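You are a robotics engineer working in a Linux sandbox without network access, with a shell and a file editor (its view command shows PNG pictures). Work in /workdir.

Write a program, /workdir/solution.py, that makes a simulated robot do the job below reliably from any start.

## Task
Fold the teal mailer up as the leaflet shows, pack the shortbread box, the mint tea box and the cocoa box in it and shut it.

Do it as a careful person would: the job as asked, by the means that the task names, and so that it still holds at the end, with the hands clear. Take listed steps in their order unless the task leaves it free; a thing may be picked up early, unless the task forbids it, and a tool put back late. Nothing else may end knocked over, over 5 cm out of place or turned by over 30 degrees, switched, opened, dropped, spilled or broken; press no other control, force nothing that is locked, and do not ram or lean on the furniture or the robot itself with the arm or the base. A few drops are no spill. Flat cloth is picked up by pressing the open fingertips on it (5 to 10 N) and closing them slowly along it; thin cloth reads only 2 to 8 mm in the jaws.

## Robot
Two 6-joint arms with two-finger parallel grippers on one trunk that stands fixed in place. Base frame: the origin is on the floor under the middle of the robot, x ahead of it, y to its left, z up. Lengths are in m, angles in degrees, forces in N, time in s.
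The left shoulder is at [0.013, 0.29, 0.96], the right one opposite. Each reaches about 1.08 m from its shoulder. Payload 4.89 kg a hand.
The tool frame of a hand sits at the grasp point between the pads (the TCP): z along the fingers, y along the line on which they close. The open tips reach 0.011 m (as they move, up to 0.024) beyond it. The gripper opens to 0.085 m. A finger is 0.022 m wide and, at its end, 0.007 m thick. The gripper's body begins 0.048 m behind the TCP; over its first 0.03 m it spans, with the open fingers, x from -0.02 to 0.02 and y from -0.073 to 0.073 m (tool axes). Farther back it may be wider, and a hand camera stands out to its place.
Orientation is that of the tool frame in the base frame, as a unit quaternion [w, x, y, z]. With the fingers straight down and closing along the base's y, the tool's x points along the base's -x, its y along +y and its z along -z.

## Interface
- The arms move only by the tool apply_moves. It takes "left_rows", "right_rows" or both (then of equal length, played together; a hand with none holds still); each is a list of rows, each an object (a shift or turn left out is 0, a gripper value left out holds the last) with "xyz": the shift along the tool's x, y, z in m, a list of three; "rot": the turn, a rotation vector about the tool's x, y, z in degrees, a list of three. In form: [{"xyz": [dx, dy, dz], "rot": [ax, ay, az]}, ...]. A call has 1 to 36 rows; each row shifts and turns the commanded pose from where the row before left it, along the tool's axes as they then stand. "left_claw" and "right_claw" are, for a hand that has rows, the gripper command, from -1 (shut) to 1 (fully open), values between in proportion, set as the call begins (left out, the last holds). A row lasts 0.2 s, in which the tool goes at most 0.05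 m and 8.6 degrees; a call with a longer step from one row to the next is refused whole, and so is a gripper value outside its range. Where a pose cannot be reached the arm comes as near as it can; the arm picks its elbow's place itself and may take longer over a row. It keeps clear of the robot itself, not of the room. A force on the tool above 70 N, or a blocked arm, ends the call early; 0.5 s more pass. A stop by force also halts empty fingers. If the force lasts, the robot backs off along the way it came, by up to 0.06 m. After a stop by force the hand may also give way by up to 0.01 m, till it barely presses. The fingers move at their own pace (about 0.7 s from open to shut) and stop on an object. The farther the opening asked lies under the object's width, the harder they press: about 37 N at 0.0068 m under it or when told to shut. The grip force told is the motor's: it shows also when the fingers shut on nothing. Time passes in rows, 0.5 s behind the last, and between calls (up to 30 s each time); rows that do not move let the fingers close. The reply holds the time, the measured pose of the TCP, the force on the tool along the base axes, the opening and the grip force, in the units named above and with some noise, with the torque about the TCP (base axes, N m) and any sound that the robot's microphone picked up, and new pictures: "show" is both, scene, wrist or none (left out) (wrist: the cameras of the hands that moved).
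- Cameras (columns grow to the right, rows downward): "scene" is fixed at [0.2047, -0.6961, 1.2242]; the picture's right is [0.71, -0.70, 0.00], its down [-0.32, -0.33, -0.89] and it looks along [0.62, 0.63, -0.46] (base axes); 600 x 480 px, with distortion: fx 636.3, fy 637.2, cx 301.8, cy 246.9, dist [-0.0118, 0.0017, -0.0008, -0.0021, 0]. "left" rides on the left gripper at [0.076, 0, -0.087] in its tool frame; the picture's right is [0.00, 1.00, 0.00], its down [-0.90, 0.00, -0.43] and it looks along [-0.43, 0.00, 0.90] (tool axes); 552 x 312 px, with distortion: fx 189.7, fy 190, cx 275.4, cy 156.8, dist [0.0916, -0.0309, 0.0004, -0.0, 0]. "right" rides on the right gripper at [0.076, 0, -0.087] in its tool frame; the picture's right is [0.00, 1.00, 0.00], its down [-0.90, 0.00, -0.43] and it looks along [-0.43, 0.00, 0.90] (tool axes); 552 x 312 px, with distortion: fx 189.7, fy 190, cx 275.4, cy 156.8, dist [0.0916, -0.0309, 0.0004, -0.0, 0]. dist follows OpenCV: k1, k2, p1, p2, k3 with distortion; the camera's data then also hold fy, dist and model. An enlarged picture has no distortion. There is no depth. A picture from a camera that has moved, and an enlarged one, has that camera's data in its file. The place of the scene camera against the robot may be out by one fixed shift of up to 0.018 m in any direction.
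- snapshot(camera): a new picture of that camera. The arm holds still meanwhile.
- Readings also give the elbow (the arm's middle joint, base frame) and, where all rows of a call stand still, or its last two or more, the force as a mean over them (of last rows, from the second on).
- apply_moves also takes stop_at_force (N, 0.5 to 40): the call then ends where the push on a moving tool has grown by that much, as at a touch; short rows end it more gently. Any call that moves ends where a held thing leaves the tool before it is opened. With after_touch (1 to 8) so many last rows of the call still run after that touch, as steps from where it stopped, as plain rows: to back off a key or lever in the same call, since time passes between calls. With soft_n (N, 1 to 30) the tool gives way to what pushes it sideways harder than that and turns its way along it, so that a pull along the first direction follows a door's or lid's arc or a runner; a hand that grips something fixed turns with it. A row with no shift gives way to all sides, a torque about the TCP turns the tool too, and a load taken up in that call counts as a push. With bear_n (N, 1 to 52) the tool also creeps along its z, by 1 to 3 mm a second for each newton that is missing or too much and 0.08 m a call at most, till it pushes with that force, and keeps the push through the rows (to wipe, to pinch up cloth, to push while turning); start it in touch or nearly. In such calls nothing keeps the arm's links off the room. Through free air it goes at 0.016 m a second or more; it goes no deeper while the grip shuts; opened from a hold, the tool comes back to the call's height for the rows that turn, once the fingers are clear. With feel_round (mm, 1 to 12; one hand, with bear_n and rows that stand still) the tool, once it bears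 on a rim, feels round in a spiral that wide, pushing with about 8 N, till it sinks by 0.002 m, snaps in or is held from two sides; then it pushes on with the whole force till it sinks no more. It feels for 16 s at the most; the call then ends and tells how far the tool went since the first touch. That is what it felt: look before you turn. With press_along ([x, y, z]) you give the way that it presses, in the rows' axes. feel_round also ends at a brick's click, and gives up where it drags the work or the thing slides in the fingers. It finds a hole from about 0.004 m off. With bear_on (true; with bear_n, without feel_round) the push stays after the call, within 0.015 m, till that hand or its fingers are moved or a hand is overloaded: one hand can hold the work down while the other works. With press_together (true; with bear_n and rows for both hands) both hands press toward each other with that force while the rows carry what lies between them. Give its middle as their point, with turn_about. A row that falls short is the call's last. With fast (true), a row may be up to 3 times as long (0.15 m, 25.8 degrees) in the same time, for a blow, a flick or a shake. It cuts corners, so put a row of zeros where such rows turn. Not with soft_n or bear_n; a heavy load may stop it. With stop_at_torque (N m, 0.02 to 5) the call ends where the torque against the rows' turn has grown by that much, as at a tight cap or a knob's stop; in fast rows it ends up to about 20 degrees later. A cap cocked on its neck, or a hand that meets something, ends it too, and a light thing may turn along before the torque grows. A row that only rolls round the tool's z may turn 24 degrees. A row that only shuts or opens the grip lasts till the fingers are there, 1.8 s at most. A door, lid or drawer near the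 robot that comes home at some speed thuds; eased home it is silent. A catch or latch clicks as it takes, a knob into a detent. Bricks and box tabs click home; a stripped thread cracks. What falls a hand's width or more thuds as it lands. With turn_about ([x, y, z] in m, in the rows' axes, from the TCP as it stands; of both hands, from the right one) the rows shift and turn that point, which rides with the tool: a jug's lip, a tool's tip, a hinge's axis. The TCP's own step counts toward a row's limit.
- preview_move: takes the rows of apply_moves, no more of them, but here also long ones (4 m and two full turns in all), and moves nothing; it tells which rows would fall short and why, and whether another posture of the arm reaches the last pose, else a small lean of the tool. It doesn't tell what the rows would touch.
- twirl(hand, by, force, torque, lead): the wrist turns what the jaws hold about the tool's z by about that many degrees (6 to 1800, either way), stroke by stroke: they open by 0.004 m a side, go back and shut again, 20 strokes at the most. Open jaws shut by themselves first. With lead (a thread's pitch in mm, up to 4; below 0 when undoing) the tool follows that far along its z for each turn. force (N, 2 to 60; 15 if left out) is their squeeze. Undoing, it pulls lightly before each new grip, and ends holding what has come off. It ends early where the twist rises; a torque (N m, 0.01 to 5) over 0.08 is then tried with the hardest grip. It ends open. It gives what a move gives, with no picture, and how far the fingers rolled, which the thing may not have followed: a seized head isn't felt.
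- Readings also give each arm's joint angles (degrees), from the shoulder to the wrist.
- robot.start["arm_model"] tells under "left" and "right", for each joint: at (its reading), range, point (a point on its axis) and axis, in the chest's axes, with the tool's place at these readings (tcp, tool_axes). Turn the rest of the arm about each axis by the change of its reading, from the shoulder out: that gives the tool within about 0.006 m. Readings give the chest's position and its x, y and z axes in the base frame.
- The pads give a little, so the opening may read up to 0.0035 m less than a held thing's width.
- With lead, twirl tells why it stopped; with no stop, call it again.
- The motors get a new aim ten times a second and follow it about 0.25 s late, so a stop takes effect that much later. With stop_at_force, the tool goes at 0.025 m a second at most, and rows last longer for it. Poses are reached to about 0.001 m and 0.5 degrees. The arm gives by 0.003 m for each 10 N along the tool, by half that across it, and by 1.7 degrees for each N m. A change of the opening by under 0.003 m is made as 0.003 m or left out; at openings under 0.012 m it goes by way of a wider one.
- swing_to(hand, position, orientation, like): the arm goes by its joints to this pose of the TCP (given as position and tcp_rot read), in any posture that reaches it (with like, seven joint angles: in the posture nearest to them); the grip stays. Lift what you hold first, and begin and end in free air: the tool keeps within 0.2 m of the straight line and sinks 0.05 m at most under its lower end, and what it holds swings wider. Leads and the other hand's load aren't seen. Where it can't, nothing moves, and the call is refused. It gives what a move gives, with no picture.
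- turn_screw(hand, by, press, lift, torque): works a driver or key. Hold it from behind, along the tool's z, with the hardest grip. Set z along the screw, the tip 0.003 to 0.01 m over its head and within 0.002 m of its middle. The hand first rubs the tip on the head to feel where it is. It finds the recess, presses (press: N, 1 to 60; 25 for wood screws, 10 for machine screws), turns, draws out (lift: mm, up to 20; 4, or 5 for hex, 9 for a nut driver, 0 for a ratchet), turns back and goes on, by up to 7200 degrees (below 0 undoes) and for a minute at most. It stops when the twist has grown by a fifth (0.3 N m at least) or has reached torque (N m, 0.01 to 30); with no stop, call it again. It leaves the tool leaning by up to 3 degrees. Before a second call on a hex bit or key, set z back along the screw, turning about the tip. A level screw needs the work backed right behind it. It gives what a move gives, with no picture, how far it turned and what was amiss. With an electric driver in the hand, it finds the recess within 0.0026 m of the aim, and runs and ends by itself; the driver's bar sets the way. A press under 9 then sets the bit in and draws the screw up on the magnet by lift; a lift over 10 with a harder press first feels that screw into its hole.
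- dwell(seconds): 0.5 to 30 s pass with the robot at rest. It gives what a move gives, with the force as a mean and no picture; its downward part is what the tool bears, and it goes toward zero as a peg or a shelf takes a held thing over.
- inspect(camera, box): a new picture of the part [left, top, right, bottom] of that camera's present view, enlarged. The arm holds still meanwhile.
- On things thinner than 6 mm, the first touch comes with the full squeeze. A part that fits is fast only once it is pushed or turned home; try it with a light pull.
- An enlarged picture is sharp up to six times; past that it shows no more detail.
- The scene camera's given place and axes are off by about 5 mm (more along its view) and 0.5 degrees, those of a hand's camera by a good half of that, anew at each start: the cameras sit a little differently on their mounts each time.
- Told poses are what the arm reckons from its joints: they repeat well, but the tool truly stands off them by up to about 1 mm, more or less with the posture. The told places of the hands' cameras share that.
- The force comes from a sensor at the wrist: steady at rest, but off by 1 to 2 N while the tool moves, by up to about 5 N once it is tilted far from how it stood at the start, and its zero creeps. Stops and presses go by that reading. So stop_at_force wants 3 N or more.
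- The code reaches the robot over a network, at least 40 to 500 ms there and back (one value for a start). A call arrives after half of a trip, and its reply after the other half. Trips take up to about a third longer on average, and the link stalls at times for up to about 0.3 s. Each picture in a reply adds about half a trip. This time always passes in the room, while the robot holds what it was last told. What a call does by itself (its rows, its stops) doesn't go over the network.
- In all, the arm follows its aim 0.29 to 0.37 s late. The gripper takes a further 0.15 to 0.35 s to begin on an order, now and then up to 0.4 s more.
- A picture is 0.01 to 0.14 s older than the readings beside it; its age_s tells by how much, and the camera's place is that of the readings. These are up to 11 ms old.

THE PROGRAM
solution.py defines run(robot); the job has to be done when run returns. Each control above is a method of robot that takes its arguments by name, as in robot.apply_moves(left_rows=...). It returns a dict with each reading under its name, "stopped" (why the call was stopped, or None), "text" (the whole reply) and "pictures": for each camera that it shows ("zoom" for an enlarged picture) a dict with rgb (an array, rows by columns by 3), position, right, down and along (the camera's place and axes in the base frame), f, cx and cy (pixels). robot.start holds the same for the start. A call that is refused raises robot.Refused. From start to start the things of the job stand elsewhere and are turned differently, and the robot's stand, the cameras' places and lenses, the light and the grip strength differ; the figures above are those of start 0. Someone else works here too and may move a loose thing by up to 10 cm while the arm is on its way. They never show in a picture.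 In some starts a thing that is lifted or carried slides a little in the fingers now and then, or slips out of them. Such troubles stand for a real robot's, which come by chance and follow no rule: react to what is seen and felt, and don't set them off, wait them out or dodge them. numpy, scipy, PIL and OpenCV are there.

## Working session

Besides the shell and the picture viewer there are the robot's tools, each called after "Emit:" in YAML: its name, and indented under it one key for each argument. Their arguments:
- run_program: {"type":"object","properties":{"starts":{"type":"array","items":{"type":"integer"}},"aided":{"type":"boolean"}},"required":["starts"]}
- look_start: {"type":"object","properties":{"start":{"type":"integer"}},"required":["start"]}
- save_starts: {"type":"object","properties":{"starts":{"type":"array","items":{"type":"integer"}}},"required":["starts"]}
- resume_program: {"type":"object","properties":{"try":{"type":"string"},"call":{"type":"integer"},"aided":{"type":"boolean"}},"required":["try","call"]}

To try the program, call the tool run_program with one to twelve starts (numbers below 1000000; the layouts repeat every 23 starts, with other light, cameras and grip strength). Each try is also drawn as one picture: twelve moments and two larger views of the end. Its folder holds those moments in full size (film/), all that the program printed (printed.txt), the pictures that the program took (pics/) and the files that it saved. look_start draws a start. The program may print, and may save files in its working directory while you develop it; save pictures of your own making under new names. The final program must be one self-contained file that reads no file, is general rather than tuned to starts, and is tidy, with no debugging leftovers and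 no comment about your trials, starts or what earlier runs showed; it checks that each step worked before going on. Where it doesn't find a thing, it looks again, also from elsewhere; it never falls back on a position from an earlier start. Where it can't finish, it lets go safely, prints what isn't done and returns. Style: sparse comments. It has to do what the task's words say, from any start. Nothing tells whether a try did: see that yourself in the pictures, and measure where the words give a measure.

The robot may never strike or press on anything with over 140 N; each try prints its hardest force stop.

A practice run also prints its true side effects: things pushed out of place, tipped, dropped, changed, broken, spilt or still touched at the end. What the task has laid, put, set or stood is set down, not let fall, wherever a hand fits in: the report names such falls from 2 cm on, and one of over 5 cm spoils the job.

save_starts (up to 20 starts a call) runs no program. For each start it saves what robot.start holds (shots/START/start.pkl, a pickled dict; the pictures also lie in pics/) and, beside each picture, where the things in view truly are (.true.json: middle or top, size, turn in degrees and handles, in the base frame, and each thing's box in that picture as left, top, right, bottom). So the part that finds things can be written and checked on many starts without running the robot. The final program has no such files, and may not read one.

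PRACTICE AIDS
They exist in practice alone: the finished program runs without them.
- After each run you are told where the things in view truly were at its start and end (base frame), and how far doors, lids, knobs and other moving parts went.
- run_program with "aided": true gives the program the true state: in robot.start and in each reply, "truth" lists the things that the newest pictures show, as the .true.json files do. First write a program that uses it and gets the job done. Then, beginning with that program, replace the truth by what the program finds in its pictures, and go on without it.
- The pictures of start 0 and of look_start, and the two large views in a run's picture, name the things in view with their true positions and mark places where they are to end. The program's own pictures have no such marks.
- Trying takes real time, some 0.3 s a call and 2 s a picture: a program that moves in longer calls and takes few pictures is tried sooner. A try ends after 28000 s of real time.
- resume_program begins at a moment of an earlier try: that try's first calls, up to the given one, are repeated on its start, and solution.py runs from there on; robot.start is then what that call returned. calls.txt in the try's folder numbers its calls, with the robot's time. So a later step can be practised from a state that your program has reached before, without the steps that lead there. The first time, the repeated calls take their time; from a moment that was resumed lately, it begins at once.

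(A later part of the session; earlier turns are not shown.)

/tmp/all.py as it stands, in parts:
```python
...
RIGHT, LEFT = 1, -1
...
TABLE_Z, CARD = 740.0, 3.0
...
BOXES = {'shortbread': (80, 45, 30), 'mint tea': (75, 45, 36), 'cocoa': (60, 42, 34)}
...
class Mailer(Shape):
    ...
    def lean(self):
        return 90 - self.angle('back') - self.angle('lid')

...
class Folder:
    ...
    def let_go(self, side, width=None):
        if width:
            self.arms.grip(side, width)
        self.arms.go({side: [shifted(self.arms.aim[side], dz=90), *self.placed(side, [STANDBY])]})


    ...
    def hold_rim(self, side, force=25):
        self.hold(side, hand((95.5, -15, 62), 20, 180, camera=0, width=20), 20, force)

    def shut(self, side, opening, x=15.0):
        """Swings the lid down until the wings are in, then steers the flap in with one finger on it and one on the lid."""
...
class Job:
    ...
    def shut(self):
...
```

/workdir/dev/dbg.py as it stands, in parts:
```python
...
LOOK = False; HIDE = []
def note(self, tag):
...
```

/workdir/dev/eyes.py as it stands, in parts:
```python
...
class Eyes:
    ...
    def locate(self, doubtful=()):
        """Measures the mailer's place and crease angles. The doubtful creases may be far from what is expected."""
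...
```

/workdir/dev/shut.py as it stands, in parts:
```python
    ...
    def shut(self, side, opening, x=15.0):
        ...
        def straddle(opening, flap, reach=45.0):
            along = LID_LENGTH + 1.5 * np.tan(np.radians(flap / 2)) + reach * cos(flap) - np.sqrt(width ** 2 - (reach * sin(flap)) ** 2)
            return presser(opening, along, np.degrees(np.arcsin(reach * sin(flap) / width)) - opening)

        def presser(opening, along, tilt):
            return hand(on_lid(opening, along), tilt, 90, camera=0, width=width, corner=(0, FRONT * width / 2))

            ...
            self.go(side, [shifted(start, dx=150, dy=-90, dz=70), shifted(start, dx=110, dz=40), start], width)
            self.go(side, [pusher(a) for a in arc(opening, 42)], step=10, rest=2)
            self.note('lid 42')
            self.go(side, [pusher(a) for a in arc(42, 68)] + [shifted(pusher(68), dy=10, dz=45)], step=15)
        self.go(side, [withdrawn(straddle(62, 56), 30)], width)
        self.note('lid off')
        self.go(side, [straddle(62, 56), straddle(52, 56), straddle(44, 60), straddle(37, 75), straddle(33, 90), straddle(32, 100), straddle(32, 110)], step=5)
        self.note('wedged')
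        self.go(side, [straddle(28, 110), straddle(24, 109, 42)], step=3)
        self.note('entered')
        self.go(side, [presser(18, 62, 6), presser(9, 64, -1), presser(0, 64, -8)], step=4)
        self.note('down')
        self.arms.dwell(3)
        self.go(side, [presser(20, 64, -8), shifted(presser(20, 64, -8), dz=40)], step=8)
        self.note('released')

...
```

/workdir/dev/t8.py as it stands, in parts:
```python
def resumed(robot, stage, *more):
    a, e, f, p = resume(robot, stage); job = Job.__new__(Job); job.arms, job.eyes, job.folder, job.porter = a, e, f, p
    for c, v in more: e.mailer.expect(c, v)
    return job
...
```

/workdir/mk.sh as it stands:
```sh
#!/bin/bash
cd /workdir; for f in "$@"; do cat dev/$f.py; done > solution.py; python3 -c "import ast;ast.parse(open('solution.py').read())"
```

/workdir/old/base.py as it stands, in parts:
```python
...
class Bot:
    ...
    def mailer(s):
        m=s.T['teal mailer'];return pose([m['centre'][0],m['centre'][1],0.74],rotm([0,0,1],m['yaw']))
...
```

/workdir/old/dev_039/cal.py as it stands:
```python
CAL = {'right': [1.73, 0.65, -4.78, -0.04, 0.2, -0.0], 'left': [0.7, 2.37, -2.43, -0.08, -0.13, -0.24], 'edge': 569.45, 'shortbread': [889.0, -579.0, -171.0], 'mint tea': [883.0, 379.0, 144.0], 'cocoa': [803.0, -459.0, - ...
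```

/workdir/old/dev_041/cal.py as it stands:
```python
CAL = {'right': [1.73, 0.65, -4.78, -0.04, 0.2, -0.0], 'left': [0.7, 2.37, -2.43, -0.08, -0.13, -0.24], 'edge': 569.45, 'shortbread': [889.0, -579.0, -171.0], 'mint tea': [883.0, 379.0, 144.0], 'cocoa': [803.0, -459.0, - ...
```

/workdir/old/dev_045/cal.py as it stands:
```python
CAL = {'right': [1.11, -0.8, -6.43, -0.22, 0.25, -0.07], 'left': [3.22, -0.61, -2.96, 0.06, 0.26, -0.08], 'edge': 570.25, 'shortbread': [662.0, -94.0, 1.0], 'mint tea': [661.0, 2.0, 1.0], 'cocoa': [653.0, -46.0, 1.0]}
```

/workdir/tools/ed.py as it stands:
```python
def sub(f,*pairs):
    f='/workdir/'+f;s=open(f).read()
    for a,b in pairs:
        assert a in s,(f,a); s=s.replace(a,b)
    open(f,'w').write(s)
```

```bash
cd /workdir; for d in runs/050_*; do echo == $d; grep -E 'PROBLEM|MISSED|blocked|shown|slip|pressed|stopped|held thing' $d/log.txt | cut -c1-170 | awk '/shown/{last=$0; n++; next} /slip/{s=s" "$3$4$5$6; next} /pressed/{p++; next} {print} END{print n, last; print s, "presses", p/2}'; done
```

```text
== runs/050_start27
  71.3 slid        {1: -0.1, -1: 0.0} [2.2, -1.3, 5.3] [-2.1, -0.6, 3.5] stopped in row 5 (right hand): the force on the tool changed by as much as was asked; the command
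  86.3 slid        {1: -0.4, -1: -0.2} [2.5, 0.3, 3.8] [-1.6, -0.9, 2.3] stopped in row 8 (right hand): the force on the tool changed by as much as was asked; the command
 100.8 slid        {1: -0.2, -1: -0.1} [2.7, -1.1, 5.2] [-3.4, -1.6, 6.6] stopped in row 4 (right hand): the force on the tool changed by as much as was asked; the comman
3  879.3 shown       s [47, 1, 18] y0 t0 m [-48, 5, 21] y0 t0 c [-4, -6, 20] y-1 t0 [0.52, 0.58, 0.61]
 [0.0,0.0,0.0]0.95 [0.0,0.0,0.0]0.95 [0.0,0.0,0.0]0.95 presses 1
== runs/050_start31
 736.9 carried     57.1 0.0 [-0.1, 0.1, 0.2] stopped in row 8 (right hand): the held thing left the tool; the commanded pose is now the measured one
4  806.5 shown       s [48, 2, 18] y-1 t0 m [-47, 1, 21] y0 t0 c [1, -7, 20] y-1 t0 [0.6, 0.63, 0.63]
 [0.0,0.0,0.0]0.98 [0.0,0.0,0.0]0.95 [0.0,0.0,0.0]0.95 presses 2
== runs/050_start32
3  834.7 shown       s [48, 3, 18] y0 t0 m [-48, 3, 21] y0 t0 c [1, -7, 20] y0 t0 [0.6, 0.56, 0.56]
 [0.0,0.0,0.0]0.97 [0.0,0.0,0.0]0.96 [0.0,0.0,0.0]0.95 presses 2
== runs/050_start34
3  792.0 shown       s [48, 2, 18] y0 t0 m [-49, 5, 21] y0 t0 c [-1, -6, 20] y0 t0 [0.52, 0.57, 0.58]
 [0.0,0.0,0.0]0.96 [0.0,0.0,0.0]0.94 [0.0,0.0,0.0]0.95 presses 1
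== runs/050_start36
3  866.5 shown       s [48, 2, 18] y0 t0 m [-48, 3, 21] y1 t0 c [-1, -8, 20] y1 t0 [0.54, 0.74, 0.63]
 [0.0,0.0,0.0]0.96 [0.0,0.0,0.0]0.96 [0.0,0.0,0.0]0.93 presses 1
== runs/050_start37
3  820.6 shown       s [48, 3, 18] y0 t0 m [-47, 3, 21] y0 t0 c [0, -6, 20] y0 t0 [0.65, 0.5, 0.57]
 [0.0,0.0,0.0]0.95 [0.0,0.0,0.0]0.97 [0.0,0.0,0.0]0.93 presses 1
== runs/050_start38
3  881.8 shown       s [48, 2, 18] y0 t0 m [-48, 4, 21] y0 t0 c [0, -6, 20] y0 t0 [0.48, 0.64, 0.54]
 [0.0,0.0,0.0]0.96 [0.0,0.0,0.0]0.94 [0.0,0.0,0.0]0.95 presses 1
== runs/050_start39
3  861.4 shown       s [48, 1, 18] y-1 t0 m [-48, 1, 21] y-1 t0 c [3, -6, 20] y-1 t0 [0.64, 0.53, 0.59]
 [0.0,0.0,0.0]0.95 [0.0,0.0,0.0]0.96 [0.0,0.0,0.0]0.95 presses 1
== runs/050_start41
 695.4 MISSED      the left wing
3  878.3 shown       s [47, 4, 18] y-1 t0 m [-49, 2, 21] y0 t0 c [-2, -5, 20] y0 t0 [0.58, 0.56, 0.72]
 [0.0,0.0,4.0]0.91 [0.0,0.0,18.5]0.92 [0.0,0.0,0.0]0.93 presses 1
== runs/050_start42
3  834.7 shown       s [49, 1, 18] y0 t0 m [-47, 4, 21] y0 t0 c [2, -8, 20] y-1 t0 [0.57, 0.67, 0.62]
 [0.0,0.0,0.0]0.97 [0.0,0.0,0.0]0.97 [0.0,0.0,0.0]0.94 presses 1
```

View /workdir/runs/050_start42/film.png

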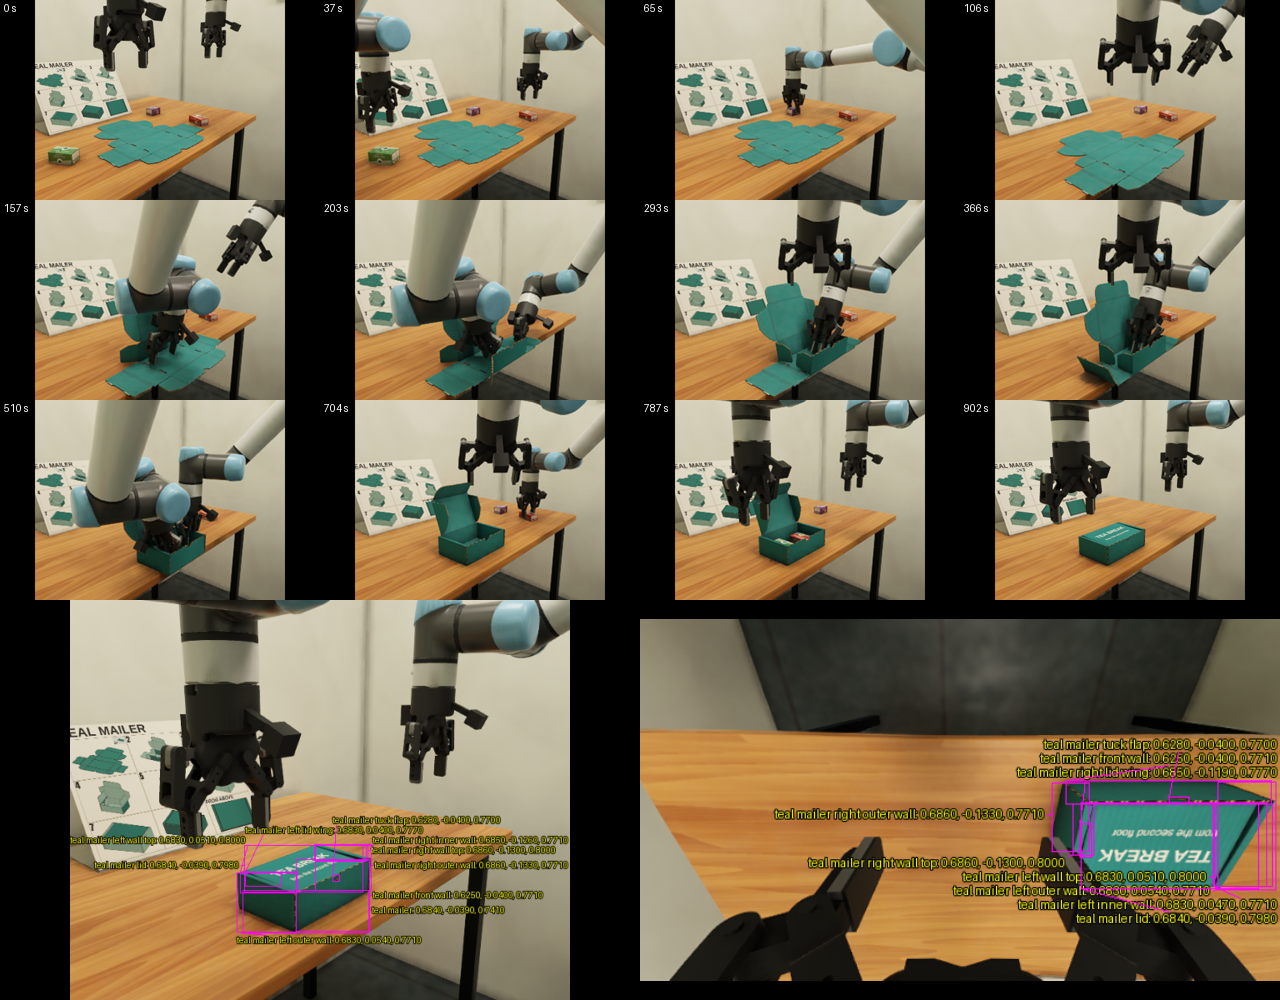

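```bash
cd /workdir && for s in 31 32; do echo == $s; grep -A40 'shown' runs/050_start$s/log.txt | tail -24 | grep -E 'locate|pressed|down|released|entered|wedged' | cut -c1-200; done; echo; grep -B14 -A12 MISSED runs/050_start41/log.txt | cut -c1-200; echo; grep -E 'cage|felt|slid  |locate' runs/050_start27/log.txt | head -28 | cut -c1-120; grep -A8 'held thing' runs/050_start31/log.txt | cut -c1-160
```

```text
== 31
 796.0 set down    0.01 59.5 4.3
 806.5 locate      [732.2, -41.1, -87.5] err [0.2, -1.1, -0.5] rwt=99/93 0.88
 832.9 . wedged      L [-1. -3. 25.] 23 R [-0. -3.  2.] 65
 834.6 . entered     L [-1. -3. 25.] 23 R [-0. -1.  4.] 66
 838.2 . down        L [-2. -3. 25.] 23 R [0. 1. 7.] 66
 844.1 . released    L [-1. -3. 25.] 23 R [-1. -0. -1.] 64
 854.0 . pressed     L [-1.  0.  0.] 20 R [ 1. -3. 11.] 0
 858.6 . pressed     L [-1.  1.  0.] 20 R [ 1. -4. 10.] 0
 865.5 locate      [737.1, -42.0, -87.5] err [0.1, 0.0, -0.5] l=51/54 low=93/90 rwt=100/93 tf=49/47 0.91
 869.2 locate      [736.7, -42.1, -87.6] err [-0.3, -0.1, -0.6] fw=92 rwt=100/93 0.66
 889.6 . wedged      L [ 0. -4. 25.] 21 R [-1. -4.  1.] 65
 891.3 . entered     L [-0. -3. 25.] 21 R [-0. -2.  1.] 65
 893.5 . down        L [-0. -3. 25.] 21 R [-0. -0.  2.] 64
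 899.4 . released    L [ 0. -3. 24.] 21 R [-1. -1. -0.] 64
 908.4 . pressed     L [-0.  0. -0.] 20 R [-1. -0.  2.] 0
 913.0 . pressed     L [-0.  0.  0.] 20 R [-1. -1.  1.] 0
 918.8 locate      [737.9, -42.8, -87.8] err [-0.1, -0.8, 0.2] l=81 fw=88/90 low=90/90 rwt=100/93 tf=91/89 0.96
 922.5 locate      [737.4, -43.4, -87.9] err [-0.6, -1.4, 0.1] l=94 rwt=100/93 tf=88 0.87
== 32
 824.1 set down    -0.59 59.5 6.6
 834.7 locate      [687.5, -41.0, -88.9] err [1.5, -1.0, 0.1] 0.89
 859.6 . wedged      L [-0. -6. 25.] 21 R [-1. -3.  2.] 65
 861.3 . entered     L [-0. -5. 25.] 21 R [ 2. -2.  3.] 65
 863.4 . down        L [-1. -5. 25.] 21 R [1. 2. 8.] 65
 869.3 . released    L [-1. -5. 25.] 21 R [ 1.  1. -0.] 64
 879.5 . pressed     L [0. 0. 0.] 20 R [ 0. -0.  2.] 0 stopped in row 12 (right hand): the force on the tool changed by as much as was asked; the commanded pose now lies on the row's line, as far alon
 884.0 . pressed     L [ 0. -0.  0.] 20 R [-0.  0.  2.] 0
 890.0 locate      [693.3, -42.1, -89.0] err [1.3, -1.1, -0.0] l=51/53 rfe=93/90 row=92 tf=49/49 0.95
 893.6 locate      [692.4, -42.0, -89.3] err [0.4, -1.0, -0.3] fw=91 rwt=100/94 0.71
 913.7 . wedged      L [-1. -6. 26.] 21 R [ 1. -3.  1.] 65
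 915.5 . entered     L [-1. -5. 26.] 21 R [ 1. -2.  1.] 65
 917.7 . down        L [-0. -5. 25.] 21 R [-0.  2.  4.] 64
 923.6 . released    L [-1. -5. 25.] 21 R [-0.  1. -0.] 64
 932.7 . pressed     L [ 0.  0. -0.] 20 R [1. 0. 2.] 0
 937.3 . pressed     L [ 0.  0. -0.] 20 R [1. 0. 2.] 0
 943.2 locate      [694.0, -42.0, -89.3] err [2.0, -1.0, -0.3] l=81 bw=93 fw=88/89 rwt=101/94 row=89/90 tf=91/89 0.95
 946.8 locate      [692.6, -41.8, -89.6] err [0.6, -0.8, -0.6] l=94 rwt=100/94 tf=87 0.83

 586.4 . flap forked L [-4. -5. 29.] 21 R [ 1.  2. -1.] 18
 593.5 . flap over   L [-4. -5. 29.] 20 R [-1.  1.  4.] 18
 602.0 . flap        L [-4. -4. 29.] 20 R [-0. -0.  0.] 45
 608.1 locate      [689.0, -40.1, -87.6] err [3.0, 0.9, 0.4] l=-21 bw=89 riw=85/85 tf=57/54 0.9
 625.7 . wing 90     L [-3. -6. 29.] 20 R [ 4.  3. -2.] 49
 628.7 . wing in     L [-2. -5. 29.] 20 R [1. 2. 1.] 48
 636.2 . wing over   L [-2. -5. 29.] 20 R [1. 2. 0.] 16
 645.2 . wing        L [-3. -3. 29.] 20 R [-0.  1. -0.] 68
 650.2 locate      [689.6, -40.2, -87.9] err [2.6, 0.8, 0.1] rwt=99/94 rlw=98/95 0.87
 669.7 . wing 90     L [-4.  2.  1.] 50 R [ 2. -5. 29.] 20
 671.8 . wing in     L [-3.  0.  0.] 53 R [ 4. -2. 28.] 20
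 679.4 . wing over   L [-2.  2.  0.] 35 R [ 3. -2. 28.] 21
 689.3 . wing        L [-0.  0. -0.] 68 R [ 4. -1. 31.] 21
 695.4 locate      [692.8, -41.3, -90.1] err [2.8, 1.7, -0.1] bw=93 llw=71/59 0.79
 695.4 MISSED      the left wing
 712.8 . wing 90     L [ 0.  1. -0.] 48 R [ 1. -6. 31.] 21
 714.9 . wing in     L [1. 1. 1.] 48 R [ 1. -6. 30.] 21
 722.4 . wing over   L [2. 2. 1.] 15 R [ 1. -6. 31.] 21
 731.5 . wing        L [ 0. -0.  0.] 68 R [ 1. -5. 30.] 21
 737.7 locate      [692.8, -42.0, -90.4] err [2.8, 1.0, -0.4] l=-27 lwt=98/94 rwt=101/94 llw=98/96 0.84
 742.2 shortbread  [686.32, -461.07, 83.5] h 30.0 q 0.99 err [0.3, -0.1, 0.5]
 748.6 gripped     44.8 8.0 0.91 0.03
 755.0 carried     44.8 7.9 [-0.2, 0.1, -0.7] None
 755.0 slip        [0.0, 0.0, 4.0] 0.91
 762.6 set down    -0.5 44.8 8.3
 771.1 slid out    44.8 [0.5, 0.2, 0.6]
 780.6 locate      [692.8, -42.6, -90.2] err [2.8, 0.4, -0.2] bw=96 rwt=101/94 0.81

  51.8 cage        43.25 67
  59.3 felt        {1: -0.1, -1: 0.1} [-1.6, -0.8, 5.6] [0.4, -0.5, 1.7]
  63.9 slid        {1: -0.5, -1: 0.0} [3.5, -2.7, 5.7] [2.4, -1.2, 2.9] None
  68.5 slid        {1: -0.1, -1: 0.2} [0.9, -2.0, 3.1] [2.0, -1.7, 2.4] None
  71.3 slid        {1: -0.1, -1: 0.0} [2.2, -1.3, 5.3] [-2.1, -0.6, 3.5] stopped in row 5 (right hand): the force on the
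  75.0 locate      [716.1, -4.7, 137.2] err [0.1, 2.3, 0.2] 0.98
  75.0 cage        25.25 50
  82.6 felt        {1: 0.0, -1: -0.1} [-1.2, -0.1, 5.2] [-2.4, -0.1, 9.4]
  86.3 slid        {1: -0.4, -1: -0.2} [2.5, 0.3, 3.8] [-1.6, -0.9, 2.3] stopped in row 8 (right hand): the force on the
  91.1 locate      [705.8, 3.6, 149.6] err [-0.2, 1.6, -0.4] 0.97
  91.1 cage        21.25 46
  98.5 felt        {1: -0.2, -1: -0.1} [-1.3, -0.5, 4.4] [-1.1, -0.2, 4.6]
 100.8 slid        {1: -0.2, -1: -0.1} [2.7, -1.1, 5.2] [-3.4, -1.6, 6.6] stopped in row 4 (right hand): the force on th
 105.5 locate      [703.8, 5.2, 152.3] err [-0.2, 2.2, 0.3] 0.97
 105.5 cage        20.25 45
 112.7 felt        {1: -0.2, -1: -0.1} [-0.1, -1.7, 5.9] [-0.6, 0.4, 4.8]
 116.8 slid        {1: -0.4, -1: -3.5} [-1.9, -1.4, 3.6] [0.2, -0.1, -0.5] None
 121.1 slid        {1: -0.6, -1: 0.2} [-1.4, -1.9, 3.4] [0.4, -0.2, 0.0] None
 123.7 slid        {1: -0.1, -1: 0.0} [-1.2, -1.9, 3.8] [0.0, 0.1, -0.4] None
 128.2 locate      [653.5, -1.7, -157.5] err [-0.5, 2.3, -0.5] 0.98
 128.2 cage        28.5 28
 134.9 felt        {1: -2.2, -1: -0.2} [0.0, -0.1, 0.5] [-2.0, 0.3, 7.0]
 139.0 slid        {1: 1.0, -1: -0.1} [-0.2, 0.0, 0.0] [1.9, -0.4, 2.6] None
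 143.1 slid        {1: 0.0, -1: -0.1} [-0.5, -1.3, 0.4] [2.2, 1.5, 3.0] None
 147.1 slid        {1: -0.3, -1: -0.1} [-2.3, 0.3, 2.8] [1.5, 1.9, 3.3] None
 149.4 slid        {1: -0.3, -1: -1.0} [1.3, -2.0, 0.5] [0.0, 1.5, 0.1] None
 153.5 locate      [606.1, -36.7, -90.7] err [-0.9, 2.3, 0.3] 0.98
 153.5 cage        2.75 2
 736.9 carried     57.1 0.0 [-0.1, 0.1, 0.2] stopped in row 8 (right hand): the held thing left the tool; the commanded pose is now the measured one
 742.8 locate      [732.2, -41.1, -87.3] err [0.2, -1.1, -0.3] l=-28 rfe=93/90 fw=88/90 rwt=99/93 0.92
 742.8 shown       s [48, 2, 18] y-1 t0 m [-47, 1, 21] y0 t0 [0.59, 0.6, 0.0]
 750.3 fits        shortbread 0.97 [48.85, 2.22, 3.0] -0.59
 750.3 fits        mint tea 1.0 [-48.27, 0.65, 3.0] 0.31
 754.4 cocoa       [904.68, -482.02, 89.53] h 34.0 q 0.95 err [-1.3, -0.0, 0.5]
 757.5 cocoa       [904.09, -481.91, 89.1] h 34.0 q 1.0 err [-1.9, 0.1, 0.1]
 763.8 gripped     57.1 0.0 0.0 0.0
 773.6 cocoa       [932.84, -396.78, 90.31] h 34.0 q 0.89 err [-1.2, 0.2, 2.3]
```

```bash
cd /workdir && for d in runs/045_* runs/050_*; do echo -n "${d#runs/}: "; awk '/shown/{buf=""; loc=prev} {prev=$0} /locate/{if($0~/ l=/){match($0,/ l=[-0-9\/]+/); L=substr($0,RSTART,RLENGTH)} if($0~/tf=/){match($0,/tf=[-0-9\/]+/); F=substr($0,RSTART,RLENGTH)} } /shown/{pre=L" "F; match(loc,/err \[[^]]*\]/); E=substr(loc,RSTART,RLENGTH)} /lid 42|wedged|entered|\. down/{match($0,/R \[[^]]*\]/); buf=buf" "substr($0,RSTART+2,RLENGTH-2)} END{print pre, E, buf}' $d/log.txt | sed 's/\. */ /g' | cut -c1-220; done; for s in 31 32; do grep -E 'lw=' runs/050_start$s/log.txt | cut -c1-140; done
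```

```text
045_start1:    [-1 -6 40 ] [-8 -6 23 ] [-1 2 2 ] [ 1 -3 2 ] [-0 -2 4 ] [-0 2 4 ]
045_start10:    [-1 -4 39 ] [-2 -7 33 ] [0 1 2 ] [ 1 -3 1 ] [ 2 -2 3 ] [ 0 -0 4 ]
045_start17:    [ 0 -5 39 ] [-1 -7 25 ] [1 2 2 ] [-1 -2 2 ] [ 0 -2 5 ] [-1 1 5 ]
045_start2:    [ 1 -5 38 ] [-8 -6 28 ] [0 1 1 ] [ 2 -3 2 ] [ 3 -3 4 ] [0 0 5 ]
045_start3:    [-0 -4 38 ] [-8 -6 25 ] [-1 2 2 ] [ 1 -3 3 ] [ 2 -1 5 ] [-0 0 4 ]
045_start5:    [-0 -3 38 ] [-7 -7 24 ] [-0 2 0 ] [ 1 -3 2 ] [ 1 -1 4 ] [1 2 8 ] [-1 -4 1 ] [-1 -2 1 ] [0 1 3 ]
045_start6:    [-0 -4 39 ] [-8 -7 25 ] [-1 2 2 ] [ 0 -4 3 ] [ 1 -2 6 ] [0 0 4 ]
045_start7:    [-0 -4 38 ] [-6 -4 30 ] [0 1 2 ] [-1 -2 3 ] [ 0 -2 5 ] [-0 -0 4 ]
050_start27:  l=-25 tf=54 err [1 2, 1 5, -0 4]  [1 1 0 ] [-0 -3 1 ] [ 1 -2 4 ] [0 1 3 ]
050_start31:  l=-28 tf=54/53 err [0 2, -1 1, -0 5]  [-0 1 1 ] [-0 -3 2 ] [-0 -1 4 ] [0 1 7 ] [-1 -4 1 ] [-0 -2 1 ] [-0 -0 2 ]
050_start32:  l=-26 tf=54/53 err [1 5, -1 0, 0 1]  [2 2 2 ] [-1 -3 2 ] [ 2 -2 3 ] [1 2 8 ] [ 1 -3 1 ] [ 1 -2 1 ] [-0 2 4 ]
050_start34:  l=-23 tf=53 err [2 7, 1 4, 0 1]  [-1 2 2 ] [-0 -2 2 ] [-0 -1 5 ] [1 1 5 ]
050_start36:  l=-24 tf=52/52 err [0 7, 0 4, 0 2]  [-2 2 0 ] [-1 -2 2 ] [-0 -3 5 ] [-1 1 3 ]
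050_start37:  l=-22 tf=53 err [1 6, 0 4, -0 3]  [-1 2 2 ] [ 0 -3 2 ] [ 1 -2 3 ] [-1 1 4 ]
050_start38:  l=-26 tf=55 err [1 9, -0 0, -0 2]  [-0 3 1 ] [-2 -2 2 ] [ 2 -2 6 ] [0 2 4 ]
050_start39:  l=-29 tf=56 err [1 3, 0 0, -0 5]  [1 1 2 ] [ 1 -4 3 ] [ 1 -4 5 ] [ 1 -0 4 ]
050_start41:  l=-31 tf=57/54 err [3 1, 1 2, -0 4]  [-1 2 1 ] [-1 -3 2 ] [ 0 -2 5 ] [-0 1 4 ]
050_start42:  l=-23 tf=55/54 err [0 4, -0 1, -0 2]  [-1 1 0 ] [-2 -4 1 ] [-1 -3 3 ] [-1 -1 3 ]
 590.5 locate      [732.2, -39.3, -87.4] err [0.2, -1.3, 0.6] l=-22 rlw=95/95 0.92
 631.8 locate      [732.4, -39.4, -87.4] err [0.4, -1.4, 0.6] l=-25 bw=92 llw=95/95 0.9
 664.7 locate      [687.8, -39.2, -89.1] err [1.8, -1.2, -0.1] l=-23 bw=90 rwt=98/94 rlw=96/96 0.9
 706.2 locate      [687.9, -39.2, -89.0] err [1.9, -1.2, 0.0] l=-26 llw=98/96 0.88
```

```bash
cd /workdir && cat tools/cal.py; cat dev/cal.py | cut -c1-300; grep -n -E ' (80[4-9]|81[0-4])\.' runs/050_start31/calls.txt | cut -c1-150; grep -n -E ' (83[2-9]|84[0-2])\.' runs/050_start32/calls.txt | cut -c1-150;  grep -n -E ' (64[8-9]|65[0-8])\.' runs/050_start41/calls.txt | cut -c1-150; for d in runs/045_* runs/050_*; do grep -E 'wing 90|wing in|wing over' $d/log.txt | awk '{n++; s=$0; if(n<=3){match(s,/R \[.*/)} else {match(s,/L \[[^]]*\] [0-9]+/)}; printf "%s ", substr(s,RSTART+2,RLENGTH-2)} END{print ""}' | sed 's/\. */ /g' | cut -c1-200; done
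```

```text
import sys,re;sys.path[:0]=['/workdir/tools'];import lay,numpy as np
r=sys.argv[1];t=float(sys.argv[2]);S=[s for s in lay.shots(r) if s['t']<=t];C={s['name']:np.round(s['mount'],2).tolist() for s in S}
C['edge']=float(re.search(r'survey.*, ([\d.]+)\]$',open(f'/workdir/runs/{r}/log.txt').read(),re.M).group(1))
for n in('shortbread','mint tea','cocoa'): b=S[-1]['truth'][n+' box'];C[n]=[b['centre'][0]*1e3,b['centre'][1]*1e3,b['yaw']]
open('/workdir/dev/cal.py','w').write(f'CAL = {C}\n');print(C)
print([l.strip() for l in open(f'/workdir/runs/{r}/calls.txt') if abs(float(l.split()[1])-t)<2])
CAL = {'right': [0.62, 1.83, -1.97, -0.12, 0.2, 0.03], 'left': [3.55, -0.2, 0.99, -0.07, 0.26, -0.03], 'edge': 569.03, 'shortbread': [666.0, -470.0, 80.0], 'mint tea': [882.0, 381.0, -88.0], 'cocoa': [864.0, -460.0, 103.0]}
368:368 804.0 s apply_moves
369:369 806.5 s apply_moves
370:370 806.6 s snapshot
371:371 806.7 s snapshot
372:372 809.5 s apply_moves
373:373 810.7 s apply_moves
374:374 813.0 s apply_moves
363:363 832.2 s apply_moves
364:364 834.7 s apply_moves
365:365 834.8 s snapshot
366:366 834.8 s snapshot
367:367 837.7 s apply_moves
368:368 838.9 s apply_moves
369:369 840.6 s apply_moves
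260:260 650.2 s apply_moves
261:261 650.4 s snapshot
262:262 650.8 s snapshot
263:263 654.9 s apply_moves
264:264 656.3 s apply_moves
265:265 658.2 s apply_moves
[ 2 0 -0 ] 49 [ 1 -2 2 ] 48 [-0 -1 2 ] 15 [-6 2 -1 ] 49 [-3 -0 0 ] 48 [-2 1 1 ] 14 
[ 5 -1 -2 ] 48 [ 2 -2 -0 ] 48 [ 1 -1 0 ] 15 [-8 1 -1 ] 48 [-6 -0 1 ] 48 [-4 1 2 ] 13 
[ 5 0 -2 ] 49 [ 2 -1 -1 ] 48 [ 2 -1 -1 ] 15 [-1 0 -4 ] 49 [ 0 -1 -2 ] 48 [ 0 -0 -1 ] 14 
[ 3 -3 -5 ] 48 [ 1 -4 -2 ] 48 [ 0 -3 -2 ] 16 [-3 0 0 ] 49 [-1 -1 3 ] 48 [-0 -1 3 ] 15 
[ 4 -1 -2 ] 48 [ 2 -2 -0 ] 48 [ 1 -2 1 ] 16 [-3 3 -2 ] 49 [-0 2 -1 ] 48 [-0 3 -1 ] 14 
[ 1 2 -3 ] 49 [-1 0 -2 ] 48 [-2 1 -2 ] 15 [-4 3 -3 ] 49 [-2 2 -1 ] 48 [-1 2 -2 ] 15 
[ 3 0 -1 ] 48 [ 2 -1 1 ] 48 [ 1 -0 1 ] 16 [ 1 -3 -2 ] 48 [ 3 -5 0 ] 48 [ 3 -4 1 ] 16 
[ 3 -0 2 ] 49 [ 1 -1 3 ] 48 [ 1 -1 3 ] 16 [ 0 -1 -1 ] 48 [ 2 -3 1 ] 48 [ 3 -1 2 ] 13 
[4 2 0 ] 49 [2 2 2 ] 48 [0 2 2 ] 15 [-4 1 -1 ] 49 [-1 -1 1 ] 48 [-0 0 2 ] 15 
[ 6 -0 -4 ] 48 [ 4 -1 -3 ] 48 [ 5 -1 -2 ] 16 [-3 1 2 ] 49 [-2 -0 4 ] 49 [0 1 5 ] 16 
[ 4 4 -1 ] 48 [2 2 2 ] 48 [0 3 3 ] 13 [-4 -0 0 ] 49 [-1 -1 2 ] 48 [-0 -1 2 ] 15 
[ 3 -0 -2 ] 49 [-1 -1 0 ] 48 [-0 -1 0 ] 15 [-4 1 -0 ] 48 [-1 -1 2 ] 48 [-0 -1 2 ] 16 
[ 1 -2 -2 ] 48 [-1 -3 0 ] 48 [-2 -2 0 ] 16 [-4 -0 -0 ] 49 [-3 -3 2 ] 48 [-2 -2 2 ] 15 
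[ 5 4 -4 ] 48 [ 3 2 -3 ] 48 [ 2 3 -2 ] 16 [-0 -0 -2 ] 49 [ 1 -2 1 ] 48 [ 2 -1 0 ] 15 
[ 2 2 -1 ] 48 [0 1 0 ] 48 [-2 2 1 ] 16 [-4 0 -2 ] 49 [-1 -2 0 ] 48 [-0 -1 1 ] 15 
[ 3 1 -7 ] 48 [ 1 -1 -5 ] 48 [ 0 0 -4 ] 16 [-4 2 -2 ] 49 [-1 1 -0 ] 48 [0 1 0 ] 15 
[ 4 3 -2 ] 49 [1 2 1 ] 48 [1 2 0 ] 16 [-4 2 1 ] 50 [-3 0 0 ] 53 [-2 2 0 ] 35 [ 0 1 -0 ] 48 [1 1 1 ] 48 [2 2 1 ] 15 
[ 0 -1 -3 ] 48 [-1 -2 -1 ] 48 [-3 -1 -2 ] 14 [-3 -1 -2 ] 49 [-2 -3 0 ] 48 [-0 -2 -0 ] 14 
```

```bash
cd /workdir && python3 tools/cal.py 050_start32 834.8 && cat > dev/t9.py <<'EOF'
def test(robot):
    global LOOK, HIDE
    job = resumed(robot, 8, ('lid', -26)); e, a, f = job.eyes, job.arms, job.folder; a.y_range = (-780, 530)
    for n in BOXES: e.boxes[n].level = CARD
    e.locate(); LOOK = True; HIDE = 'rfe lfe rbe lbe row low rwt lwt riw liw'.split()
    go = f.go
    def slow(side, path, width=None, **o):
        if o.get('step') in (3, 4, 5) and len(path) > 1:
            for T in path: go(side, [T], width, **o); f.note('  step')
        else: go(side, path, width, **o)
    f.go = slow
    f.hold_rim(LEFT); f.shut(RIGHT, 90 + e.mailer.lean()); f.let_go(LEFT); f.let_go(RIGHT); f.note('end')
EOF
./mk.sh core shape see eyes port fold shut job dbg cal t8 t9
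```

```text
{'right': [0.15, -1.59, 0.11, 0.02, 0.15, -0.14], 'left': [2.24, 0.29, -2.57, -0.33, 0.13, 0.04], 'edge': 569.35, 'shortbread': [690.0, -88.0, -179.0], 'mint tea': [688.0, 8.0, 1.0], 'cocoa': [679.0, -41.0, -179.0]}
['364 834.7 s apply_moves', '365 834.8 s snapshot', '366 834.8 s snapshot']
```

Emit:
resume_program:
  try: "050_start32"
  call: 366
  aided: true

```text
start 32: the program ran to its end; ended at 888 s after 48 calls; force stops 0; side effects: none; picture: runs/051_start32/film.png
truly, at the start (base frame, m): teal mailer middle [0.735, -0.183, 0.741], turned 107.0 degrees; shortbread box middle [0.722, -0.429, 0.755], turned 161.0 degrees; teal mailer inside top [0.732, -0.184, 0.743], turned 107.0 degrees; mint tea box middle [0.846, 0.077, 0.758], turned -36.0 degrees; cocoa box middle [0.951, -0.381, 0.757], turned 152.0 degrees; teal mailer right inner wall middle [0.681, -0.002, 0.741], turned to 0.0 degrees (shut 90.0, open 0.0); teal mailer right wall top middle [0.69, -0.033, 0.741], turned to 0.0 degrees (shut 90.0, open 0.0); teal mailer right outer wall middle [0.7, -0.065, 0.741], turned to -0.0 degrees (shut 90.0, open 0.0); teal mailer left lid wing middle [0.597, -0.333, 0.741], turned to 0.0 degrees (shut 90.0, open 0.0); teal mailer right back ear middle [0.618, -0.097, 0.741], turned to 0.0 degrees (shut 90.0, open 0.0); teal mailer right front ear middle [0.785, -0.046, 0.741], turned to -0.0 degrees (shut 90.0, open 0.0); teal mailer tuck flap middle [0.488, -0.258, 0.741], turned to -0.0 degrees (shut 90.0, open 0.0); teal mailer lid middle [0.568, -0.234, 0.741], turned to -0.0 degrees (shut 90.0, open 0.0); teal mailer left back ear middle [0.686, -0.319, 0.741], turned to 0.0 degrees (shut 90.0, open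 0.0); teal mailer right lid wing middle [0.536, -0.135, 0.741], turned to 0.0 degrees (shut 90.0, open 0.0); teal mailer back wall middle [0.651, -0.208, 0.741], turned to -0.0 degrees (shut 90.0, open 0.0)
truly, at the end (base frame, m): teal mailer middle [0.686, -0.04, 0.741], turned -89.0 degrees; shortbread box middle [0.689, -0.089, 0.758], turned -180.0 degrees; teal mailer inside top [0.69, -0.04, 0.743], turned -89.0 degrees; mint tea box middle [0.688, 0.007, 0.761], turned 1.0 degrees; cocoa box middle [0.679, -0.041, 0.76], turned -179.0 degrees; teal mailer left lid wing middle [0.683, 0.039, 0.821], turned to 95.7 degrees (shut 90.0, open 0.0); teal mailer right lid wing middle [0.686, -0.12, 0.821], turned to 96.3 degrees (shut 90.0, open 0.0); teal mailer left wall top middle [0.684, 0.05, 0.8], turned to 93.7 degrees (shut 90.0, open 0.0); teal mailer right wall top middle [0.687, -0.13, 0.8], turned to 93.9 degrees (shut 90.0, open 0.0); teal mailer left outer wall middle [0.684, 0.053, 0.771], turned to 89.6 degrees (shut 90.0, open 0.0); teal mailer right outer wall middle [0.687, -0.134, 0.771], turned to 89.6 degrees (shut 90.0, open 0.0); teal mailer left inner wall middle [0.684, 0.046, 0.771], turned to 85.9 degrees (shut 90.0, open 0.0); teal mailer right inner wall middle [0.687, -0.127, 0.771], turned to 85.3 degrees (shut 90.0, open 0.0); teal mailer tuck flap middle [0.63, -0.041, 0.864], turned to 57.8 degrees (shut 90.0, open 0.0); teal mailer lid middle [0.699, -0.04, 0.837], turned to 50.0 degrees (shut 90.0, open 0.0); teal mailer front wall middle [0.627, -0.041, 0.771], turned to 90.0 degrees (shut 90.0, open 0.0)
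truly, parts that move: teal mailer right inner wall turns from 90 (shut) to 0 (open) degrees: 0 at the start, 0 to 98.6 on the way, 85.3 at the end; teal mailer right wall top turns from 90 (shut) to 0 (open) degrees: 0 at the start, -0.2 to 112.3 on the way, 93.9 at the end; teal mailer right outer wall turns from 90 (shut) to 0 (open) degrees: -0 at the start, -2.6 to 90.4 on the way, 89.6 at the end; teal mailer left lid wing turns from 90 (shut) to 0 (open) degrees: 0 at the start, -0.1 to 162.5 on the way, 95.7 at the end; teal mailer right back ear turns from 90 (shut) to 0 (open) degrees: 0 at the start, -68.2 to 165.7 on the way, 89.5 at the end; teal mailer right front ear turns from 90 (shut) to 0 (open) degrees: -0 at the start, -72.9 to 168.2 on the way, 89.5 at the end; teal mailer tuck flap turns from 90 (shut) to 0 (open) degrees: -0 at the start, -1.1 to 111.8 on the way, 57.8 at the end; teal mailer lid turns from 90 (shut) to 0 (open) degrees: -0 at the start, -36.7 to 84.8 on the way, 50 at the end
```

```bash
cd /workdir; cut -c1-190 runs/051_start32/log.txt
```

```text
 836.3 locate      [687.6, -40.7, -88.8] err [1.6, -0.7, 0.2] bw=92 l=-25/-21 fw=88/90 rbe=90 rfe=90 lbe=90 lfe=90 row=88/90 low=90/90 rwt=91/94 lwt=90/94 riw=90/85 liw=90/86 tf=53/53 rlw=97
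 850.5 lid 42      off [-1. -2.] -0.2 tilt 0 | bw=91 fw=90 llw=96 l=44 rlw=96 tf=53 | L [-0. -5. 26.] 22 R [-0.  3.  1.] 64 
 855.4 lid off     off [-1. -2.] -0.2 tilt 0 | bw=91 fw=90 llw=96 l=21 rlw=96 tf=53 | L [-0. -5. 26.] 22 R [-0.  2.  1.] 64 
 857.4   step      off [-1. -2.] -0.2 tilt 0 | bw=91 fw=90 llw=96 l=25 rlw=96 tf=60 | L [-0. -5. 26.] 22 R [1. 2. 2.] 64 
 859.2   step      off [-1. -2.] -0.2 tilt 0 | bw=91 fw=90 llw=96 l=34 rlw=96 tf=62 | L [-0. -5. 25.] 22 R [-1.  1.  2.] 64 
 860.8   step      off [-1. -2.] -0.2 tilt 0 | bw=91 fw=90 llw=96 l=42 rlw=96 tf=66 | L [-1. -5. 26.] 22 R [1. 2. 2.] 64 
 862.4   step      off [-1. -2.] -0.2 tilt 0 | bw=91 fw=90 llw=96 l=49 rlw=96 tf=80 | L [-0. -5. 26.] 22 R [-0.  0.  2.] 64 
 863.8   step      off [-1. -2.] -0.2 tilt 0 | bw=91 fw=90 llw=96 l=53 rlw=96 tf=93 | L [-0. -4. 25.] 21 R [ 0. -2.  2.] 64 
 865.0   step      off [-1. -2.] -0.2 tilt 0 | bw=91 fw=90 llw=96 l=54 rlw=96 tf=103 | L [-0. -4. 25.] 21 R [-0. -3.  2.] 65 
 866.3   step      off [-1. -2.] -0.2 tilt 0 | bw=91 fw=90 llw=96 l=55 rlw=96 tf=112 | L [-0. -5. 25.] 21 R [ 0. -3.  2.] 65 
 866.3 wedged      off [-1. -2.] -0.2 tilt 0 | bw=91 fw=90 llw=96 l=55 rlw=96 tf=112 | L [-0. -5. 25.] 21 R [ 0. -3.  2.] 65 
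 867.8   step      off [-1. -2.] -0.2 tilt 0 | bw=91 fw=90 llw=96 l=58 rlw=96 tf=112 | L [-0. -5. 26.] 21 R [ 1. -2.  1.] 64 
 869.0   step      off [-1. -2.] -0.2 tilt 0 | bw=91 fw=90 llw=96 l=60 rlw=96 tf=112 | L [-0. -4. 25.] 21 R [ 1. -2.  3.] 65 
 869.0 entered     off [-1. -2.] -0.2 tilt 0 | bw=91 fw=90 llw=96 l=60 rlw=96 tf=112 | L [-0. -4. 25.] 21 R [ 1. -2.  3.] 65 
 870.5   step      off [-1. -2.] -0.2 tilt 0 | fw=90 llw=96 l=66 rlw=96 tf=92 | L [-0. -4. 25.] 21 R [0. 3. 3.] 66 
 872.8   step      off [-1. -2.] -0.2 tilt 0 | fw=90 llw=96 l=78 rlw=96 tf=63 | L [-0. -4. 25.] 21 R [-1.  0.  2.] 64 
 874.0   step      off [-1. -2.] -0.2 tilt 0 | bw=91 fw=90 llw=96 l=85 rlw=96 tf=58 | L [ 0. -4. 26.] 21 R [-2.  1.  6.] 65 
 874.0 down        off [-1. -2.] -0.2 tilt 0 | fw=90 llw=96 l=85 rlw=96 tf=58 | L [ 0. -4. 26.] 21 R [-2.  1.  6.] 65 
 880.1 released    off [-1. -2.] -0.2 tilt 0 | bw=91 fw=90 llw=96 l=51 rlw=96 tf=58 | L [-0. -4. 25.] 21 R [0. 1. 0.] 64 
 888.3 end         off [-1. -2.] -0.2 tilt 0 | bw=91 fw=90 llw=96 l=50 rlw=96 tf=58 | L [0. 0. 0.] 20 R [-1.  1.  0.] 64 
DONE
```

View /workdir/runs/051_start32/film.png

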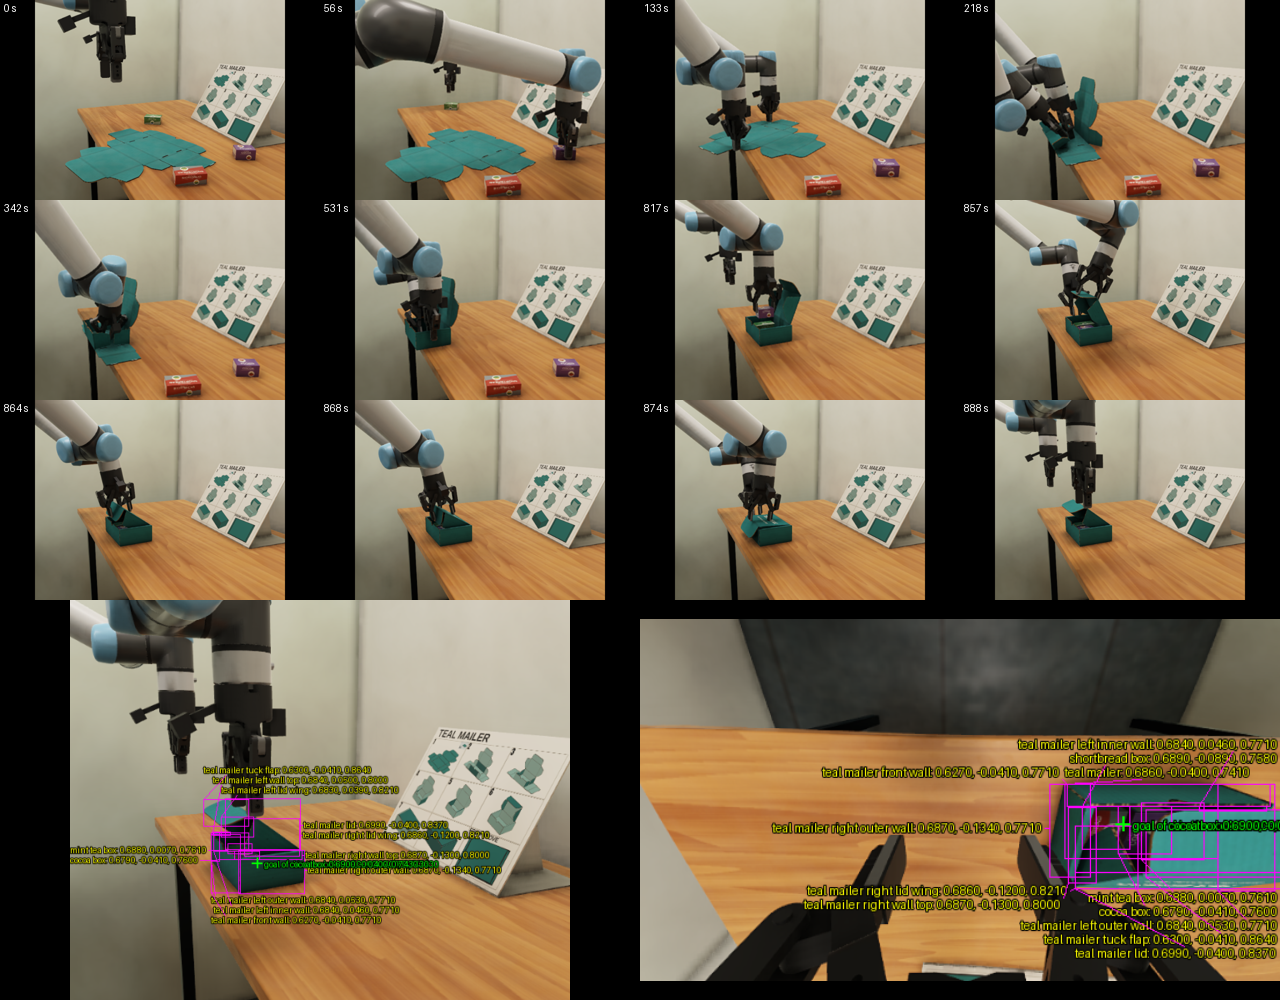

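```bash
cd /workdir && python3 - <<'EOF'
import sys; sys.path.insert(0,'/workdir/tools')
from ed import sub
sub('dev/shut.py',
("[straddle(28, 110), straddle(24, 109, 42)], step=3)","[straddle(28, 110), straddle(24, 109, 42), straddle(18, 106, 31)], step=3)"),
("[presser(18, 62, 6), presser(9, 64, -1), presser(0, 64, -8)]","[presser(13, 62, 3), presser(8, 64, -2), presser(0, 64, -8)]"))
EOF
./mk.sh core shape see eyes port fold shut job dbg cal t8 t9
```

```text
(no output)
```

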